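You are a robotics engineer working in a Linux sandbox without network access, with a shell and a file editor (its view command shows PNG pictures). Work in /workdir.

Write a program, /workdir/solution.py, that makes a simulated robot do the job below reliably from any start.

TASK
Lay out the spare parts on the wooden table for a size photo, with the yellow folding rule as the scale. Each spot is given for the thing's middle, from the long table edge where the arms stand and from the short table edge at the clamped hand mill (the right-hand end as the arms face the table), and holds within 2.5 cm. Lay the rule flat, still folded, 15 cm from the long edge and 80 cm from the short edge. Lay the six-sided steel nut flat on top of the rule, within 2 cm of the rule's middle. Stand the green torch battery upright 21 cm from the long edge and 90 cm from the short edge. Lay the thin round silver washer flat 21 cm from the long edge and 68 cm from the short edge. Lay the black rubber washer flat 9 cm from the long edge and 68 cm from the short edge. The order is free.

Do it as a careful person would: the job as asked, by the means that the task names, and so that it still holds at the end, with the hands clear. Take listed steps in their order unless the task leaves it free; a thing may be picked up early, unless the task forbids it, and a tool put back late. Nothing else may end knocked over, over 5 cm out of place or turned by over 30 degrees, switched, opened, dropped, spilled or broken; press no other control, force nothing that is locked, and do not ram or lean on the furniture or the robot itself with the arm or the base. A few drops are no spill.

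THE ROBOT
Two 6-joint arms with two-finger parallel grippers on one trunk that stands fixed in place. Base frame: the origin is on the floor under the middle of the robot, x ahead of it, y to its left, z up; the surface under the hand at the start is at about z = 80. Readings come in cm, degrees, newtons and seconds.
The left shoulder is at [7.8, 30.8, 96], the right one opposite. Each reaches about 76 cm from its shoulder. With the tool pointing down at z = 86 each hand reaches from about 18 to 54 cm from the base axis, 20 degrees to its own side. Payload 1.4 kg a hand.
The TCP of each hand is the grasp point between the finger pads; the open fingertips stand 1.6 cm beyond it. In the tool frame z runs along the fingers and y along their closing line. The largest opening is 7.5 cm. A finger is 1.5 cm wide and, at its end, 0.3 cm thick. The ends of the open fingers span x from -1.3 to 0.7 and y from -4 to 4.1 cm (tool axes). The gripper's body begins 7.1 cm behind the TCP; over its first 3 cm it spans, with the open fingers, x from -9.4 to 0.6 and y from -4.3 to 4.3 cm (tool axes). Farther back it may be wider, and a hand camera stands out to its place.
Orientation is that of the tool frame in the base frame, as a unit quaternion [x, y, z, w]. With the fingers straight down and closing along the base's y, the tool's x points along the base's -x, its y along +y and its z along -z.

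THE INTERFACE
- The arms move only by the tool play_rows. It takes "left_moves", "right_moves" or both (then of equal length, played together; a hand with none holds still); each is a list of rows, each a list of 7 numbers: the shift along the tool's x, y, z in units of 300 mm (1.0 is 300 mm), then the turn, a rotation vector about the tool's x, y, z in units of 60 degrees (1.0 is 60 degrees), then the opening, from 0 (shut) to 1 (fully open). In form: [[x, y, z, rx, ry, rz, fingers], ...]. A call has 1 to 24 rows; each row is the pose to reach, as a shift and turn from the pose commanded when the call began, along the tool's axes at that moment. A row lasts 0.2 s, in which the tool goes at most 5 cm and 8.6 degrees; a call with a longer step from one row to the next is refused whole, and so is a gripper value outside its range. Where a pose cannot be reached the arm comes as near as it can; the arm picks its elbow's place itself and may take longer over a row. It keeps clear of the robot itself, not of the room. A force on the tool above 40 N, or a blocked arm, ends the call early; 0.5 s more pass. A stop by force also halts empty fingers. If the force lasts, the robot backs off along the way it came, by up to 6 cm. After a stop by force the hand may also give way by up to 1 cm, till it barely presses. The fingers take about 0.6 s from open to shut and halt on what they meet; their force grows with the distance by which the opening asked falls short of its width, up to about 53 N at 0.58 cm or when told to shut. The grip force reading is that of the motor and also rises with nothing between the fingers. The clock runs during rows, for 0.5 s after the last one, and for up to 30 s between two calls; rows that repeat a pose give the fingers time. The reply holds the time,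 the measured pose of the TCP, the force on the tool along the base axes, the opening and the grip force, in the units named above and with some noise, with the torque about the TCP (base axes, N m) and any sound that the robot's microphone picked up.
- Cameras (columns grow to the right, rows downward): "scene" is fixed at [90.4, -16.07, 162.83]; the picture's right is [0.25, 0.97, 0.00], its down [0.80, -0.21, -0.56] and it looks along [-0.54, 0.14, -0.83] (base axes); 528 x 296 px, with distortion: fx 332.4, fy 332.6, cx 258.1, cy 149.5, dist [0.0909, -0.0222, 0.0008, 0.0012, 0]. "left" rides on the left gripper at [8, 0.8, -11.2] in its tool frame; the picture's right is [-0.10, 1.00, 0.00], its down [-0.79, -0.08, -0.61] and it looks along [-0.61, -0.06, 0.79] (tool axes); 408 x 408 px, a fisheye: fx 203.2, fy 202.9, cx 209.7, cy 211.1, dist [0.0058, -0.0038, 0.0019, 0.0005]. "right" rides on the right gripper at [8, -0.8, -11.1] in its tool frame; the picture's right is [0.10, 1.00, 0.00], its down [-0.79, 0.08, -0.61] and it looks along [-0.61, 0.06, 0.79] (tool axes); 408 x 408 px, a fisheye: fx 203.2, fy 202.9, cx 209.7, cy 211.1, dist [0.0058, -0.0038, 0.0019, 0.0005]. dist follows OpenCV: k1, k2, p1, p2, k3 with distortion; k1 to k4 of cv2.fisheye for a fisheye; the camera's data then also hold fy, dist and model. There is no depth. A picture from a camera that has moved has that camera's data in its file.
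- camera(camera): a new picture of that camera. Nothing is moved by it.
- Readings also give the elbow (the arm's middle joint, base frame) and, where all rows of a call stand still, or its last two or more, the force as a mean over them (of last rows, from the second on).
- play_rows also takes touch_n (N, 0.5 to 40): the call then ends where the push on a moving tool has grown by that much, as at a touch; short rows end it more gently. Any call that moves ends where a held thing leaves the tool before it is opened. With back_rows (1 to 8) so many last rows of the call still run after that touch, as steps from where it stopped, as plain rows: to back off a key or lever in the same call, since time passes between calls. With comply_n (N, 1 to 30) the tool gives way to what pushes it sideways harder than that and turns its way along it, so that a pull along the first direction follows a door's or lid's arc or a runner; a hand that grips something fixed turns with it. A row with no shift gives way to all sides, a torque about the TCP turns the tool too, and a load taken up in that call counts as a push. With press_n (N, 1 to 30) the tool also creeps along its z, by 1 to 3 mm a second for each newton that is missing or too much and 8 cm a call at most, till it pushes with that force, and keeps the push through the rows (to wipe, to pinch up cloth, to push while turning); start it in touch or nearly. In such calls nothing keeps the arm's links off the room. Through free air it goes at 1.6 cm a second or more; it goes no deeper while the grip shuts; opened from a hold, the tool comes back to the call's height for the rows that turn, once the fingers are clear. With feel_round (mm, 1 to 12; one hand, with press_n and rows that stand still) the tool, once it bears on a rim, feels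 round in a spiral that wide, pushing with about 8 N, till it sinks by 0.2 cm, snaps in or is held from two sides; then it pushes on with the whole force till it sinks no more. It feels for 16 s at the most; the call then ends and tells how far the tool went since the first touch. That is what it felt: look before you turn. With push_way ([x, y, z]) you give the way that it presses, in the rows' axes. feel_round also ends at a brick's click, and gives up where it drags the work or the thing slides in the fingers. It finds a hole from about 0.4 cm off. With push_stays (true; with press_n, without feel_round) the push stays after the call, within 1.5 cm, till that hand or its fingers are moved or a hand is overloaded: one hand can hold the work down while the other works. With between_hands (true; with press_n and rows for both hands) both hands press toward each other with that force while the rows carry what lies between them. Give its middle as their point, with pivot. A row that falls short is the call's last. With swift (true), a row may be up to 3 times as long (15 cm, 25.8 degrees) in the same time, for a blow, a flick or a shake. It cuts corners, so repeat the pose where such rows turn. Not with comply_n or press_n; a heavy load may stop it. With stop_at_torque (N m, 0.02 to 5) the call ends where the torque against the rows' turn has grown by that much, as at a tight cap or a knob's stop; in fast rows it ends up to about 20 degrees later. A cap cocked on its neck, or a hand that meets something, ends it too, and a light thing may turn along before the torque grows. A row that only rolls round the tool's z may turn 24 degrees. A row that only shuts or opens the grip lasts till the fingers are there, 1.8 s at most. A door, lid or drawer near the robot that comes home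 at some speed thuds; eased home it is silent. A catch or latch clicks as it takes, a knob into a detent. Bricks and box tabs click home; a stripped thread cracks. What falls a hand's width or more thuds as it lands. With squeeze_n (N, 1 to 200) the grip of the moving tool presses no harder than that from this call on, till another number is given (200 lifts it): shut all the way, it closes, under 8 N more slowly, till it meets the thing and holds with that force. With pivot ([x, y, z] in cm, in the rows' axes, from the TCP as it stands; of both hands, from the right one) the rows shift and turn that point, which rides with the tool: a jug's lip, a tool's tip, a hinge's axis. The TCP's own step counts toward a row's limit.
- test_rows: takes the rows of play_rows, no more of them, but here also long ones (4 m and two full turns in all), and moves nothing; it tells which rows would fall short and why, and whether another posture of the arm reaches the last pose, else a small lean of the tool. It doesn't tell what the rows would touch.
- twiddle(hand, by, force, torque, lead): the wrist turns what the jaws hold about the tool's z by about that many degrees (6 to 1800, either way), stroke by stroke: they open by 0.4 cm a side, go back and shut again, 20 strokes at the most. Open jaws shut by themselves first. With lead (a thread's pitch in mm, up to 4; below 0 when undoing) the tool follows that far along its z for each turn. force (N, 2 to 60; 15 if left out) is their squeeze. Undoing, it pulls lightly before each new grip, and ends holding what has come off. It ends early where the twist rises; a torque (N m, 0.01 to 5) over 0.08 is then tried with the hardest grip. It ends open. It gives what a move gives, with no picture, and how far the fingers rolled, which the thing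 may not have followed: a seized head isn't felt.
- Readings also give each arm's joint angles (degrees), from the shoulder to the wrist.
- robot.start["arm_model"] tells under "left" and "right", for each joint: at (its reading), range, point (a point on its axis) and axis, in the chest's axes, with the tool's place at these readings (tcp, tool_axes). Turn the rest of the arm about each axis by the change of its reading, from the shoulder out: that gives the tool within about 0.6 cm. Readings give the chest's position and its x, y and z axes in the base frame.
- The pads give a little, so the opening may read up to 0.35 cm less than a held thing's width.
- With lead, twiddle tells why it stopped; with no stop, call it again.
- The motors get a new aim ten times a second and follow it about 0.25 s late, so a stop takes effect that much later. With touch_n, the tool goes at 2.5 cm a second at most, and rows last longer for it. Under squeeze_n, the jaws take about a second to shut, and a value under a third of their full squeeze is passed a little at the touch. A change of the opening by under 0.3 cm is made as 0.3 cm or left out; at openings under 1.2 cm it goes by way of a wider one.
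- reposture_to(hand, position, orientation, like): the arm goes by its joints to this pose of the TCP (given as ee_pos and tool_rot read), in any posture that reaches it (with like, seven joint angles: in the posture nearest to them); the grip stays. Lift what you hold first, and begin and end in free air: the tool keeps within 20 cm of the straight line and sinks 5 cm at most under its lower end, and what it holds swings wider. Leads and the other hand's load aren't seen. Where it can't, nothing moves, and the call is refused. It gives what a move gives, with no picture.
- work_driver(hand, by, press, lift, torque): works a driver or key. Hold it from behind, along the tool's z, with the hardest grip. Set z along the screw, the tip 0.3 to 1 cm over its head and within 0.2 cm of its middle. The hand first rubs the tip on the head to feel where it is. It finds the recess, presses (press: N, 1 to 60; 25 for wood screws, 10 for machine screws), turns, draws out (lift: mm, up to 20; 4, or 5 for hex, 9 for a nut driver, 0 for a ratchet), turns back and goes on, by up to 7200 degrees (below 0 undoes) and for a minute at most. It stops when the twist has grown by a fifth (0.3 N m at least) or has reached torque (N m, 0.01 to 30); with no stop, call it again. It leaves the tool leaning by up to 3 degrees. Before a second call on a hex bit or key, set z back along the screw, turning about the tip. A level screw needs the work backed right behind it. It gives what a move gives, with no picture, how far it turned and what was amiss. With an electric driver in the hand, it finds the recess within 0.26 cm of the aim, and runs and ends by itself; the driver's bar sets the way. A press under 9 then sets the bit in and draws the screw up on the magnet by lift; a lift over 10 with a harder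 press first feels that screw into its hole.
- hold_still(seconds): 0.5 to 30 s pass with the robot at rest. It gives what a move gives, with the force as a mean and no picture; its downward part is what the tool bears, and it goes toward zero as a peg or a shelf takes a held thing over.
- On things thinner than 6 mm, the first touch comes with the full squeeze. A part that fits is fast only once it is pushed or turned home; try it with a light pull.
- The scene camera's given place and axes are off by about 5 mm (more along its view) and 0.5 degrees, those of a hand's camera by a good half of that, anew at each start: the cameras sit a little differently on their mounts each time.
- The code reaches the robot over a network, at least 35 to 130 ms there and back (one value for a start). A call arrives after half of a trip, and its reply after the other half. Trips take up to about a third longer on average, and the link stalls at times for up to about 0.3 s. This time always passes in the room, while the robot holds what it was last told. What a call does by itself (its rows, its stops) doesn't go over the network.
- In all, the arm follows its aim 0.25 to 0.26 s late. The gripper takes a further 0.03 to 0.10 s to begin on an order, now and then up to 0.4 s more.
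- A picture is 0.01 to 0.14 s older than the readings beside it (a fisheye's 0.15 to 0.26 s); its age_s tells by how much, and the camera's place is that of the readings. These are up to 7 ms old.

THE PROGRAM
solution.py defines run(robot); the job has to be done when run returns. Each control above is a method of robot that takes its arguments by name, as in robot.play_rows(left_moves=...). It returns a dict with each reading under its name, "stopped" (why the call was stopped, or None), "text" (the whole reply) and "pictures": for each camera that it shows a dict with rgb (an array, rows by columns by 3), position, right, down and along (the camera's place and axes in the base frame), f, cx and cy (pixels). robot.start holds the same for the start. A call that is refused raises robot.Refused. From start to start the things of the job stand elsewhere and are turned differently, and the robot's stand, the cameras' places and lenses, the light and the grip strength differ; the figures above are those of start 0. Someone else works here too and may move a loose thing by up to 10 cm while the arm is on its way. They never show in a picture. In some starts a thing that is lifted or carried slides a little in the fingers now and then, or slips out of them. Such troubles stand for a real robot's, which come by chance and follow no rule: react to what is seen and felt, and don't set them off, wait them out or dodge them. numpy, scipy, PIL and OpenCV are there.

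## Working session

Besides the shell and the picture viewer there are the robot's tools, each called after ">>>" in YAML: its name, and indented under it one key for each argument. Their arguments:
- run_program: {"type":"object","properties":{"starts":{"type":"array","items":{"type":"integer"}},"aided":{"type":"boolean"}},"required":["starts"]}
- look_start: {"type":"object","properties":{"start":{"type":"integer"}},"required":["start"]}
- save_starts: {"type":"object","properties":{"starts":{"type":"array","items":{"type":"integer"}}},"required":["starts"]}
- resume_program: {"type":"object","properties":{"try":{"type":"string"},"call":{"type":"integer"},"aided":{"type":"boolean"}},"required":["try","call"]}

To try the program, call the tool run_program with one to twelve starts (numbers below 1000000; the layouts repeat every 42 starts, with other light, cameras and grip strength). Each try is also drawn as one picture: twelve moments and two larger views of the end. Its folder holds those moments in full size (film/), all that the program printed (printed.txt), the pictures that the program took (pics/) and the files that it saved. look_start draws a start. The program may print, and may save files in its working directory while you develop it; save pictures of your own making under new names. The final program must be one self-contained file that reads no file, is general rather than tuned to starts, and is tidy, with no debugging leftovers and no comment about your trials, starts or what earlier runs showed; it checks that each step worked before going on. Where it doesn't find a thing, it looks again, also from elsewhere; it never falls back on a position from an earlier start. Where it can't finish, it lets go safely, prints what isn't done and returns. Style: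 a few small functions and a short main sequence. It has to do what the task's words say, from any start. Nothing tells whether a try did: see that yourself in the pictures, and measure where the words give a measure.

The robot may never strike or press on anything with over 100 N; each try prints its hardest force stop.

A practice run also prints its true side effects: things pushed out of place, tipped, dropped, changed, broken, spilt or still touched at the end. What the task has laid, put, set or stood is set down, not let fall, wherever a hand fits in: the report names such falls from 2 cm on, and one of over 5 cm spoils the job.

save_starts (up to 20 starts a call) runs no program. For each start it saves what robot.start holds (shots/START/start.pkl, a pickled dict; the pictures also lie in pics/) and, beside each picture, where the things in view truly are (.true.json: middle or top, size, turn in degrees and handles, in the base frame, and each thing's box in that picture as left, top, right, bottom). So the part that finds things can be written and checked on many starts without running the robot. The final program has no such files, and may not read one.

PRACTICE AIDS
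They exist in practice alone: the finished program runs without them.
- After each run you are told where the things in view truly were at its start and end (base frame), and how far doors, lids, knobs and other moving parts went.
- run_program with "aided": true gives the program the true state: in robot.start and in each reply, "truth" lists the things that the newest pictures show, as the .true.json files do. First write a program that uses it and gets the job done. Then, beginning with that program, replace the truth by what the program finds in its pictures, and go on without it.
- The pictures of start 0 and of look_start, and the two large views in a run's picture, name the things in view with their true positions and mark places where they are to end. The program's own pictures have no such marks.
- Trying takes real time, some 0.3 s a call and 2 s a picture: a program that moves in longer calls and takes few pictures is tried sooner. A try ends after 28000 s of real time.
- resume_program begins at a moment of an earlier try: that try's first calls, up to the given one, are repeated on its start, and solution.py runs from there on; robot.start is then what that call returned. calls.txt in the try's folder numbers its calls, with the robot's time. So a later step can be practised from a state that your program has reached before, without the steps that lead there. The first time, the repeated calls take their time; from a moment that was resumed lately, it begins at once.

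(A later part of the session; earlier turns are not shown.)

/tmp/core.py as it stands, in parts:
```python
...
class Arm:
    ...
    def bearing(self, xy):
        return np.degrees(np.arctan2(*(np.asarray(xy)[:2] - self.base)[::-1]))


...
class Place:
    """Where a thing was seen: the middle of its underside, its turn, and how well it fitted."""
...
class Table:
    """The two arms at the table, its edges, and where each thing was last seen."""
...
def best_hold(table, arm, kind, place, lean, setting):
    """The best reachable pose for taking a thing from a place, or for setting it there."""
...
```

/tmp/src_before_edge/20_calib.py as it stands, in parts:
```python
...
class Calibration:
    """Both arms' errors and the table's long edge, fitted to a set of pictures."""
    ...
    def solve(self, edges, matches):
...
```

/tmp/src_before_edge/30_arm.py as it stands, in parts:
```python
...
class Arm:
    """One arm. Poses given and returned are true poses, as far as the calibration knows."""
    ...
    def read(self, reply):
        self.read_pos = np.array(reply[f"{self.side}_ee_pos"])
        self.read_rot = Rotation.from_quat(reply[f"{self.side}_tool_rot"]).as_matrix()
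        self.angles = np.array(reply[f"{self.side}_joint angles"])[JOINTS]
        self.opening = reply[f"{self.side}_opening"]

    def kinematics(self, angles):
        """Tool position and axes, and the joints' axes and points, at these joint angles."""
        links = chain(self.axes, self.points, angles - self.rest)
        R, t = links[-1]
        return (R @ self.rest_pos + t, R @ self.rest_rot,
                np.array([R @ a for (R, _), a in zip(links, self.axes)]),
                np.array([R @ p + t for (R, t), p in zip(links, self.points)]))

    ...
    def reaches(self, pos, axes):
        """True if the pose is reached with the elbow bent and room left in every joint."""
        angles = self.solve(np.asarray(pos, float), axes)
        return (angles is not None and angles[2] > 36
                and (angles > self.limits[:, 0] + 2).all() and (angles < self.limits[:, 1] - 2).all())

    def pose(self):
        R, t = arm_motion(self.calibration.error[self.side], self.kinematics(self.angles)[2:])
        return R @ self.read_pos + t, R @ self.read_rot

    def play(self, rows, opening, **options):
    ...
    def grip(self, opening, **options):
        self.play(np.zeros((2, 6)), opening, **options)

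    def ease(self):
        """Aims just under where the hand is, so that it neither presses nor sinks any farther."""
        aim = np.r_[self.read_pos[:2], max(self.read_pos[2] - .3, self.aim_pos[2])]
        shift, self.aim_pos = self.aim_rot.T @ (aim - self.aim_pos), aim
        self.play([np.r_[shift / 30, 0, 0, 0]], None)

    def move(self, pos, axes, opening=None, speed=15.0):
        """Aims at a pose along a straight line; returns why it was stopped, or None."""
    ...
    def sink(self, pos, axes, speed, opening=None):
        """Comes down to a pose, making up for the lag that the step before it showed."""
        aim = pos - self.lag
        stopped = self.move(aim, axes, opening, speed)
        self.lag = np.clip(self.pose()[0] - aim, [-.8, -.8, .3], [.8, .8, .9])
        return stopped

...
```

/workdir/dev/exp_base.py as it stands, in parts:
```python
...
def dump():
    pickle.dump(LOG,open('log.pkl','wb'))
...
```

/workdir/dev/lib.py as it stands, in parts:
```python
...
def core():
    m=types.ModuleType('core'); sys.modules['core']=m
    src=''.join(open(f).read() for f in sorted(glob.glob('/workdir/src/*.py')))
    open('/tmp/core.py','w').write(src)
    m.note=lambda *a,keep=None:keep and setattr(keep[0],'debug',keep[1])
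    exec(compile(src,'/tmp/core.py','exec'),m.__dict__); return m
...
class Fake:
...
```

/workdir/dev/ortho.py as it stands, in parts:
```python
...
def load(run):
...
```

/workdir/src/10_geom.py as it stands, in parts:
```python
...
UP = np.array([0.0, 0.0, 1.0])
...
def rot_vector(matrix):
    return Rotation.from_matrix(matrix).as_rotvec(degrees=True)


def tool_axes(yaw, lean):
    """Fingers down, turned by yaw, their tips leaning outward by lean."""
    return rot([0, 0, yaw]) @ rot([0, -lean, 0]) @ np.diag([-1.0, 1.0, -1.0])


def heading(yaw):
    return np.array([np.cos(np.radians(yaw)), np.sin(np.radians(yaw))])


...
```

```bash
cd /workdir/dev; cat > exp_fine.py <<'E'

import pickle as _pk
def note(*a,**k): pass
np.set_printoptions(suppress=True,precision=2,linewidth=200)
BAND=np.array([.2,.65,.6,.3,.2,.25])
def aim_at(arm,goal_pos,goal_rot,rows,opening=None):
    shift = arm.aim_rot.T @ (goal_pos - arm.aim_pos)
    turn = rot_vector(arm.aim_rot.T @ goal_rot)
    arm.aim_pos, arm.aim_rot = goal_pos, goal_rot
    return arm.play(np.outer(np.linspace(0,1,rows+1)[1:], np.r_[shift / 30, turn / 60]), opening)
def sinkB(arm,pos,axes,speed,gain=1):
    want=arm.solve(pos,axes); way=np.clip((want-arm.angles)/.4,-1,1)
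    p,R=arm.kinematics(want+gain*way*BAND)[:2]
    aim_at(arm,p,R,int(np.clip(np.ceil(np.linalg.norm(pos-arm.pose()[0])/speed/.2),3,24)))
def run(robot):
    cal=Calibration(); arm=Arm(robot,'right',cal); rng=np.random.default_rng(1); log=[]
    def rec(*tag): log.append((tag,arm.aim_pos.copy(),arm.aim_rot.copy(),arm.read_pos.copy(),arm.read_rot.copy(),arm.angles.copy(),pos.copy(),axes.copy()))
    targets=[]
    while len(targets)<9:
        r,b,lean=rng.uniform(36,62),rng.uniform(-5,45),rng.choice([0,10,20,30])
        pos=np.r_[arm.base+r*heading(b),89.5]; axes=tool_axes(b,lean)
        if pos[0]<56 and arm.reaches(pos+3*UP,axes) and (arm.solve(pos,axes)[2]<55 or len(targets)>5): targets.append((pos,axes))
    for scheme in ('A','B','C'):
        if scheme=='C':
            pos,axes=np.array([30.,-30,100]),tool_axes(0,0)
            r=robot.reposture_to(hand='right',position=pos.tolist(),orientation=Rotation.from_matrix(axes).as_quat().tolist()); print(r['text'][-300:])
            arm.read(r); arm.aim_pos,arm.aim_rot=pos,axes; rec('repost',0,0)
        for n,(pos,axes) in enumerate(targets):
            arm.move(pos+[-6,3*(-1)**n,3],axes,4,22); rec(scheme,n,'far')
            arm.move(pos+[.2,-.2,2.5],axes,4,10); rec(scheme,n,'over')
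            for k,(above,speed) in enumerate(((1.2,5),(.45,3),(0,2),(0,2))):
                if scheme=='A': arm.sink(pos+above*UP,axes,speed)
                else: sinkB(arm,pos+above*UP,axes,1.5)
                rec(scheme,n,above)
            if scheme=='A': arm.ease()
            else: aim_at(arm,arm.read_pos,arm.read_rot,2)
            rec(scheme,n,'ease')
            arm.grip(1.8); rec(scheme,n,'grip')
    _pk.dump((robot.start,log),open('fine.pkl','wb'))
    for s in 'ABC':
        for step in (0,'ease','grip'):
            e=np.array([l[3]-l[6] for l in log if l[0][0]==s and l[0][2]==step]); e=e[1::2] if step==0 else e
            print(s,step,'rms',np.sqrt((e**2).mean(0)),'max',abs(e).max(0))
E
cd ..; cat src/10_geom.py src/20_calib.py src/30_arm.py dev/exp_fine.py > solution.py
```

```text
(no output)
```

>>> run_program:
  starts: [51,46]
  aided: true

```text
start 51: the program ran to its end; ended at 268 s after 217 calls; force stops 0; side effects: none; picture: runs/019_start51/film.png
truly, at the start (base frame, cm): folding rule middle [50.0, 18.0, 80.1], turned 150.0 degrees; work table middle [77.5, 2.0, 40.0], turned 90.0 degrees; large nut middle [44.4, -19.1, 80.4], turned -96.0 degrees; torch battery middle [44.3, 35.5, 83.0], turned 47.0 degrees; steel washer middle [42.0, -29.6, 80.1], turned 2.0 degrees; tap washer middle [54.0, -20.6, 80.2], turned 12.0 degrees; last rule leg middle [50.0, 18.0, 81.5], turned to 0.0 degrees (shut 0.0, open 180.0); fourth rule leg middle [50.0, 18.0, 81.2], turned to 0.0 degrees (shut 0.0, open 180.0); third rule leg middle [50.0, 18.0, 80.8], turned to -0.0 degrees (shut 0.0, open 180.0); second rule leg middle [50.0, 18.0, 80.5], turned to -0.0 degrees (shut 0.0, open 180.0); striped table cloth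 middle [55.9, 69.8, 80.1], its own corners [[71.3, 61.7, 80.1], [71.1, 62.5, 80.3], [41.3, 62.2, 80.2], [41.2, 62.4, 80.1]], 54% lying open
truly, at the end (base frame, cm): folding rule middle [50.0, 18.0, 80.1], turned 150.0 degrees; work table middle [77.5, 2.0, 40.0], turned 90.0 degrees; large nut middle [44.4, -19.1, 80.4], turned -96.0 degrees; torch battery middle [44.3, 35.5, 83.0], turned 47.0 degrees; steel washer middle [42.0, -29.6, 80.1], turned 2.0 degrees; tap washer middle [54.0, -20.6, 80.2], turned 12.0 degrees; last rule leg middle [50.0, 18.0, 81.5], turned to 0.0 degrees (shut 0.0, open 180.0); fourth rule leg middle [50.0, 18.0, 81.2], turned to 0.0 degrees (shut 0.0, open 180.0); third rule leg middle [50.0, 18.0, 80.8], turned to -0.0 degrees (shut 0.0, open 180.0); second rule leg middle [50.0, 18.0, 80.5], turned to -0.0 degrees (shut 0.0, open 180.0); flat bread roll middle [73.9, -4.3, 82.3]; bread plate middle [74.0, -4.0, 80.9], turned 90.0 degrees; teaspoon middle [70.0, 17.0, 80.3], turned 170.0 degrees; striped table cloth middle [55.9, 69.8, 80.1], its own corners [[71.3, 61.7, 80.1], [71.1, 62.5, 80.3], [41.3, 62.2, 80.2], [41.2, 62.4, 80.1]], 54% lying open; half lime middle [72.0, -28.0, 80.9], turned 90.0 degrees
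truly, parts that move: last rule leg turns from 0 (shut) to 180 (open) degrees: 0 at the start, 0 to 0 on the way, 0 at the end; fourth rule leg turns from 0 (shut) to 180 (open) degrees: 0 at the start, 0 to 0 on the way, 0 at the end; third rule leg turns from 0 (shut) to 180 (open) degrees: -0 at the start, -0 to -0 on the way, -0 at the end; second rule leg turns from 0 (shut) to 180 (open) degrees: -0 at the start, -0 to -0 on the way, -0 at the end
force: [4.5, 2.3, 2.7]
right_torque: [-0.1, 0.02, -0.06]
right_opening: 1.81
right_finger_force: 0.2
right_joint angles: [0.3, 3.4, 0.0, 97.0, 80.0, 90.6, 0.3]
right_elbow: [9.49, -29.99, 122.39]
chest position: [0.0, -0.0, 96.0]
chest axes: [[1.0, -0.0001, 0.0], [0.0001, 1.0, 0.0], [0.0, 0.0, 1.0]]
A 0 rms [0.07 0.05 0.38] max [0.12 0.11 0.74]
A ease rms [0.1  0.08 0.43] max [0.2  0.15 0.87]
A grip rms [0.13 0.08 0.51] max [0.23 0.14 0.89]
B 0 rms [0.15 0.07 0.26] max [0.39 0.13 0.54]
B ease rms [0.14 0.1  0.25] max [0.38 0.2  0.51]
B grip rms [0.14 0.08 0.29] max [0.38 0.14 0.57]
C 0 rms [0.08 0.05 0.15] max [0.12 0.12 0.25]
C ease rms [0.12 0.09 0.18] max [0.27 0.18 0.32]
C grip rms [0.12 0.08 0.15] max [0.28 0.18 0.31]

start 46: the program ran to its end; ended at 276 s after 217 calls; force stops 0; side effects: none; picture: runs/019_start46/film.png
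truly, at the start (base frame, cm): folding rule middle [45.0, 18.0, 80.1], turned 150.0 degrees; work table middle [72.5, 2.0, 40.0], turned 90.0 degrees; large nut middle [45.7, -18.5, 80.4], turned 40.0 degrees; torch battery middle [59.0, 22.8, 83.0], turned 89.0 degrees; steel washer middle [46.4, -29.8, 80.1], turned -129.0 degrees; tap washer middle [37.4, -23.7, 80.2], turned 115.0 degrees; last rule leg middle [45.0, 18.0, 81.5], turned to 0.0 degrees (shut 0.0, open 180.0); fourth rule leg middle [45.0, 18.0, 81.2], turned to 0.0 degrees (shut 0.0, open 180.0); third rule leg middle [45.0, 18.0, 80.8], turned to -0.0 degrees (shut 0.0, open 180.0); second rule leg middle [45.0, 18.0, 80.5], turned to -0.0 degrees (shut 0.0, open 180.0); striped table cloth middle [50.9, 69.8, 80.1], its own corners [[66.3, 61.7, 80.1], [66.1, 62.5, 80.3], [36.3, 62.2, 80.2], [36.2, 62.4, 80.1]], 54% lying open; yellow dishcloth middle [63.3, 38.9, 81.9], its own corners [[59.0, 28.9, 80.1], [66.6, 38.8, 80.1], [62.3, 48.8, 80.1], [68.2, 37.0, 83.5]], 37% lying open
truly, at the end (base frame, cm): folding rule middle [45.0, 18.0, 80.1], turned 150.0 degrees; work table middle [72.5, 2.0, 40.0], turned 90.0 degrees; large nut middle [45.7, -18.5, 80.4], turned 40.0 degrees; torch battery middle [59.0, 22.8, 83.0], turned 89.0 degrees; steel washer middle [46.4, -29.8, 80.1], turned -129.0 degrees; tap washer middle [37.4, -23.7, 80.2], turned 115.0 degrees; last rule leg middle [45.0, 18.0, 81.5], turned to 0.0 degrees (shut 0.0, open 180.0); fourth rule leg middle [45.0, 18.0, 81.2], turned to 0.0 degrees (shut 0.0, open 180.0); third rule leg middle [45.0, 18.0, 80.8], turned to -0.0 degrees (shut 0.0, open 180.0); second rule leg middle [45.0, 18.0, 80.5], turned to -0.0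 degrees (shut 0.0, open 180.0); flat bread roll middle [68.9, -4.3, 82.3]; bread plate middle [69.0, -4.0, 80.9], turned 90.0 degrees; teaspoon middle [65.0, 17.0, 80.3], turned 170.0 degrees; striped table cloth middle [50.9, 69.8, 80.1], its own corners [[66.3, 61.7, 80.1], [66.1, 62.5, 80.3], [36.3, 62.2, 80.2], [36.2, 62.4, 80.1]], 54% lying open; yellow dishcloth middle [63.3, 38.9, 81.9], its own corners [[59.0, 28.9, 80.1], [66.6, 38.8, 80.1], [62.3, 48.8, 80.1], [68.2, 37.0, 83.5]], 37% lying open; half lime middle [67.0, -28.0, 80.9], turned 90.0 degrees
truly, parts that move: last rule leg turns from 0 (shut) to 180 (open) degrees: 0 at the start, 0 to 0 on the way, 0 at the end; fourth rule leg turns from 0 (shut) to 180 (open) degrees: 0 at the start, 0 to 0 on the way, 0 at the end; third rule leg turns from 0 (shut) to 180 (open) degrees: -0 at the start, -0 to -0 on the way, -0 at the end; second rule leg turns from 0 (shut) to 180 (open) degrees: -0 at the start, -0 to -0 on the way, -0 at the end
e: [4.1, 2.1, 2.4]
right_torque: [-0.08, -0.06, -0.05]
right_opening: 1.79
right_finger_force: 0.2
right_joint angles: [0.3, 3.2, 0.0, 96.8, 79.7, 90.7, 0.4]
right_elbow: [9.51, -30.0, 122.39]
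chest position: [-0.02, 0.01, 95.99]
chest axes: [[1.0, -0.0001, 0.0], [0.0001, 1.0, 0.0], [0.0, 0.0, 1.0]]
A 0 rms [0.04 0.03 0.28] max [0.05 0.07 0.56]
A ease rms [0.08 0.08 0.37] max [0.2  0.16 0.83]
A grip rms [0.09 0.07 0.38] max [0.19 0.13 0.81]
B 0 rms [0.08 0.08 0.17] max [0.14 0.15 0.31]
B ease rms [0.09 0.1  0.2 ] max [0.19 0.18 0.33]
B grip rms [0.1  0.1  0.21] max [0.18 0.17 0.36]
C 0 rms [0.09 0.06 0.16] max [0.19 0.11 0.26]
C ease rms [0.08 0.07 0.17] max [0.15 0.15 0.25]
C grip rms [0.08 0.06 0.17] max [0.15 0.12 0.25]
```

```bash
cd /workdir/dev; cat > f_lag.py <<'E'
from lib import *
from scipy.spatial.transform import Rotation as R
np.set_printoptions(suppress=True,precision=2,linewidth=220,floatmode='fixed',sign=' ')
C=core()
for d in sys.argv[1:]:
    st,log=pickle.load(open(f'/workdir/runs/{d}/fine.pkl','rb')); a=C.Arm(Fake(st),'right',C.Calibration()); prev=None; rows=[]
    for tag,ap,ar,rp,rr,q,pos,axes in log:
        at,turn,ax,pts=a.kinematics(q); J=np.r_[np.cross(ax,at-pts).T,ax.T]
        lag=np.degrees(np.linalg.solve(J,np.r_[rp-ap,R.from_matrix(rr@ar.T).as_rotvec()]))
        if prev is not None and tag[0]=='C':
            rows.append((q-prev,lag,tag[2]))
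            if tag[1] in(0,1,2,7) and d==sys.argv[1]: print(tag,'err',rp-pos,'dq',(q-prev)[:4],'lag',lag[:4])
        prev=q
    dq=np.array([r[0] for r in rows]); lag=np.array([r[1] for r in rows]); slow=np.array([r[2] not in('far','over') for r in rows])
    for j in range(6):
        print(d,j,*[f'{nm} n={m.sum():2d} {lag[m,j].mean():5.2f} sd {lag[m,j].std():.2f} |' for nm,m in (('slow+',slow&(dq[:,j]>.25)),('slow-',slow&(dq[:,j]<-.25)),('fast+',~slow&(dq[:,j]>.25)),('fast-',~slow&(dq[:,j]<-.25))) if m.any()])
E
python f_lag.py 019_start51 019_start46
```

```text
('C', 0, 'far') err [-6.55  2.86  3.06] dq [ 43.80  35.90 -33.80 -12.60] lag [ 0.26 -1.73  2.75 -1.27]
('C', 0, 'over') err [ 0.11 -0.31  2.76] dq [ -8.00   9.80 -16.30   6.20] lag [ 0.01 -0.98  1.17 -0.53]
('C', 0, 1.2) err [-0.11 -0.19  1.11] dq [ 0.20 -0.20  4.10 -3.30] lag [-0.20 -0.69  0.28  0.03]
('C', 0, 0.45) err [-0.03 -0.17  0.35] dq [ 0.00  0.00  1.70 -1.80] lag [-0.14 -0.47 -0.21  0.24]
('C', 0, 0) err [-0.04 -0.19 -0.07] dq [-0.10  0.00  1.00 -0.90] lag [-0.15 -0.44 -0.17  0.26]
('C', 0, 0) err [ 0.11 -0.06  0.03] dq [ 0.10  0.00 -0.20 -0.20] lag [-0.15 -0.60  1.08 -0.58]
('C', 0, 'ease') err [ 0.13 -0.08  0.03] dq [-0.10  0.00  0.00 -0.10] lag [-0.05  0.17 -0.30  0.24]
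('C', 0, 'grip') err [ 0.15 -0.10  0.03] dq [ 0.00  0.00  0.00  0.00] lag [-0.09  0.18 -0.33  0.25]
('C', 1, 'far') err [-5.87 -3.03  3.18] dq [-38.20 -15.20  18.40  -3.50] lag [ 0.05 -0.18 -0.13 -0.15]
('C', 1, 'over') err [ 0.26 -0.05  2.80] dq [  3.50  19.90 -33.40  13.50] lag [ 0.05 -0.32 -0.09 -0.03]
('C', 1, 1.2) err [-0.10 -0.07  0.81] dq [ 0.10 -0.70  6.00 -4.00] lag [-0.25  1.35 -1.00  0.71]
('C', 1, 0.45) err [-0.01 -0.06  0.38] dq [ 0.00 -0.10  1.20 -1.30] lag [-0.19  1.43 -1.88  1.27]
('C', 1, 0) err [-0.02 -0.08 -0.09] dq [-0.10 -0.10  1.20 -1.10] lag [-0.21  1.36 -1.70  1.17]
('C', 1, 0) err [-0.12 -0.05 -0.18] dq [ 0.10 -0.50  1.20 -0.70] lag [-0.22  0.94 -0.71  0.60]
('C', 1, 'ease') err [-0.27 -0.18 -0.32] dq [-0.20 -0.20  0.60 -0.20] lag [-0.16 -0.22  0.73 -0.27]
('C', 1, 'grip') err [-0.28 -0.10 -0.12] dq [ 0.10  0.00 -0.50  0.60] lag [-0.06 -0.03 -0.08  0.46]
('C', 2, 'far') err [-5.74  2.84  3.07] dq [  2.60 -19.00  25.20  -6.80] lag [-0.32  0.86 -1.51  0.88]
('C', 2, 'over') err [ 0.15 -0.09  2.99] dq [ -3.80  16.80 -28.30  10.90] lag [ 0.22 -0.64  0.03  0.18]
('C', 2, 1.2) err [-0.16  0.01  0.77] dq [ 0.10 -0.20  5.40 -4.10] lag [ 0.12  1.26 -0.71  0.63]
('C', 2, 0.45) err [-0.13  0.01  0.24] dq [ 0.00 -0.30  1.80 -1.60] lag [ 0.17  1.07 -0.86  0.75]
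('C', 2, 0) err [-0.05 -0.01 -0.23] dq [ 0.00 -0.10  1.20 -1.40] lag [ 0.15  1.00 -0.70  0.41]
('C', 2, 0) err [-0.08 -0.06 -0.25] dq [-0.10  0.10 -0.10  0.10] lag [ 0.08  0.94 -0.30  0.30]
('C', 2, 'ease') err [-0.10 -0.04 -0.31] dq [ 0.00 -0.10  0.20 -0.10] lag [ 0.02 -0.07  0.26 -0.19]
('C', 2, 'grip') err [-0.11 -0.01 -0.31] dq [ 0.10  0.10  0.00  0.00] lag [ 0.06 -0.10  0.32 -0.22]
('C', 7, 'far') err [-6.08 -2.99  3.59] dq [ 9.40  0.70 -9.20  7.60] lag [ 0.00 -0.94  0.28 -0.06]
('C', 7, 'over') err [-0.12 -0.15  3.11] dq [ -1.60  16.70 -25.70   9.30] lag [ 0.31 -1.38  1.19 -0.40]
('C', 7, 1.2) err [-0.07 -0.00  1.09] dq [ 0.00  1.30  2.20 -2.90] lag [ 0.00 -0.69 -0.30  0.12]
('C', 7, 0.45) err [-0.12 -0.01  0.58] dq [ 0.10  0.00  1.20 -1.20] lag [ 0.08 -0.61 -0.37  0.37]
('C', 7, 0) err [-0.13 -0.04 -0.07] dq [ 0.00  0.00  1.50 -1.50] lag [ 0.07 -0.84  0.22 -0.18]
('C', 7, 0) err [-0.07  0.01  0.12] dq [ 0.00  0.10 -0.70  0.50] lag [ 0.07 -0.68  0.70 -0.23]
('C', 7, 'ease') err [-0.06  0.01  0.14] dq [ 0.00 -0.10  0.10 -0.10] lag [-0.01  0.02 -0.08  0.06]
('C', 7, 'grip') err [-0.08  0.01  0.12] dq [ 0.00  0.00  0.10  0.00] lag [ 0.01 -0.02  0.04 -0.02]
019_start51 0 fast+ n= 8 -0.02 sd 0.25 | fast- n=10  0.24 sd 0.16 |
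019_start51 1 slow+ n= 5 -0.55 sd 0.11 | slow- n= 4  0.99 sd 0.27 | fast+ n=11 -0.93 sd 0.47 | fast- n= 7  0.58 sd 0.37 |
019_start51 2 slow+ n=29 -0.45 sd 0.55 | slow- n= 5  0.16 sd 0.33 | fast+ n= 7 -0.26 sd 0.69 | fast- n=11  0.82 sd 1.08 |
019_start51 3 slow+ n= 5  0.15 sd 0.25 | slow- n=28  0.38 sd 0.36 | fast+ n=12 -0.31 sd 0.55 | fast- n= 6  0.14 sd 0.70 |
019_start51 4 fast+ n= 6 -0.25 sd 0.13 | fast- n= 6  0.18 sd 0.11 |
019_start51 5 fast+ n= 9  0.02 sd 0.29 | fast- n= 8  0.28 sd 0.13 |
019_start46 0 slow+ n= 1 -0.19 sd 0.00 | fast+ n= 8 -0.19 sd 0.13 | fast- n= 9  0.18 sd 0.08 |
019_start46 1 slow+ n= 8 -0.43 sd 0.24 | slow- n= 4  0.30 sd 0.32 | fast+ n=11 -0.82 sd 0.36 | fast- n= 7  0.72 sd 0.48 |
019_start46 2 slow+ n=24 -0.37 sd 0.60 | slow- n= 4 -0.22 sd 0.31 | fast+ n= 7 -0.32 sd 0.56 | fast- n=11  0.57 sd 0.56 |
019_start46 3 slow+ n= 2  0.45 sd 0.06 | slow- n=28  0.36 sd 0.44 | fast+ n=12 -0.28 sd 0.38 | fast- n= 6  0.21 sd 0.38 |
019_start46 4 slow- n= 1  0.27 sd 0.00 | fast+ n= 5 -0.41 sd 0.06 | fast- n= 4  0.43 sd 0.14 |
019_start46 5 slow+ n= 1 -0.03 sd 0.00 | slow- n= 1  0.04 sd 0.00 | fast+ n= 8 -0.33 sd 0.34 | fast- n= 8  0.21 sd 0.17 |
```

```bash
cd /workdir/dev; cat t_plan.py | head -40; cat > d_plan.py <<'E'
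from lib import *
C=core()
log=pickle.load(open('/workdir/runs/018_start51/log.pkl','rb'))
T=C.Table(Fake(log[0][2])); T.calibration.error,T.calibration.edge_x=pickle.load(open('/workdir/runs/018_start51/cal.pkl','rb'))
T.corner=np.array([35.2,-78.]); P=lambda x,y,yaw=0:C.Place(np.array([x,y]),yaw)
T.places={C.RULE:P(50.43,1.79,157),C.NUT:P(51.87,3.78,92),C.BATTERY:P(55.9,12.1),C.STEEL:P(56.4,-10),C.RUBBER:P(44.8,-9.9)}
for arm in T.arms.values():
    for lean in range(0,44,4):
        h=C.best_hold(T,arm,C.NUT,T.places[C.NUT],lean,False)
        print(arm.side,lean,round(arm.bearing(T.places[C.NUT].xy)),h and (round(h.place.yaw),round(h.room,2),h.nearest.name))
E
python d_plan.py
```

```text
from lib import *; import cam, time
C=core()
for s in map(int,sys.argv[1:]):
    T=cam.truth(s); tb=C.Table(Fake(cam.start(s))); tb.corner=np.array(T['work table']['centre'][:2])-[42.5,80]; tb.calibration.edge_x=tb.corner[0]
    for k,n in NAMES.items(): tb.places[getattr(C,k)]=C.Place(np.array(T[n]['centre'][:2]),T[n]['yaw']+(30 if k=='NUT' else 0))
    out=[]; t=time.time()
    for _ in range(9):
        m=C.next_move(tb)
        if not m: break
        arm,a,b=m; k=a.kind; r=C.plan_route(tb,arm,a,b)
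        out.append(f"{k.name.split()[-1][:3] if k not in (C.STEEL,C.RUBBER) else k.name[:3]}{'' if np.allclose(b.place.xy,tb.goal(k).xy) else '*'}:{arm.side[0]}{a.lean} y{a.place.yaw:.0f}/{b.place.yaw:.0f} r{min(a.room,b.room):.1f} h{'/'.join(f'{h:.1f}' for _,h in r)}")
        tb.places[k]=b.place
    print(s,'|'.join(out),f'{time.time()-t:.0f}s',flush=True)
right 0 36 None
right 4 36 None
right 8 36 None
right 12 36 None
right 16 36 None
right 20 36 None
right 24 36 None
right 28 36 (62, np.float64(0.44), 'folding rule')
right 32 36 (62, np.float64(0.37), 'folding rule')
right 36 36 (62, np.float64(0.28), 'folding rule')
right 40 36 (62, np.float64(0.19), 'folding rule')
left 0 -30 None
left 4 -30 None
left 8 -30 None
left 12 -30 None
left 16 -30 (-28, np.float64(-0.48), 'folding rule')
left 20 -30 (-28, np.float64(-0.49), 'folding rule')
left 24 -30 (-28, np.float64(-0.49), 'folding rule')
left 28 -30 (-28, np.float64(-0.52), 'folding rule')
left 32 -30 (-28, np.float64(-0.55), 'folding rule')
left 36 -30 (-28, np.float64(-0.6), 'folding rule')
left 40 -30 (-58, np.float64(-0.45), 'folding rule')
```

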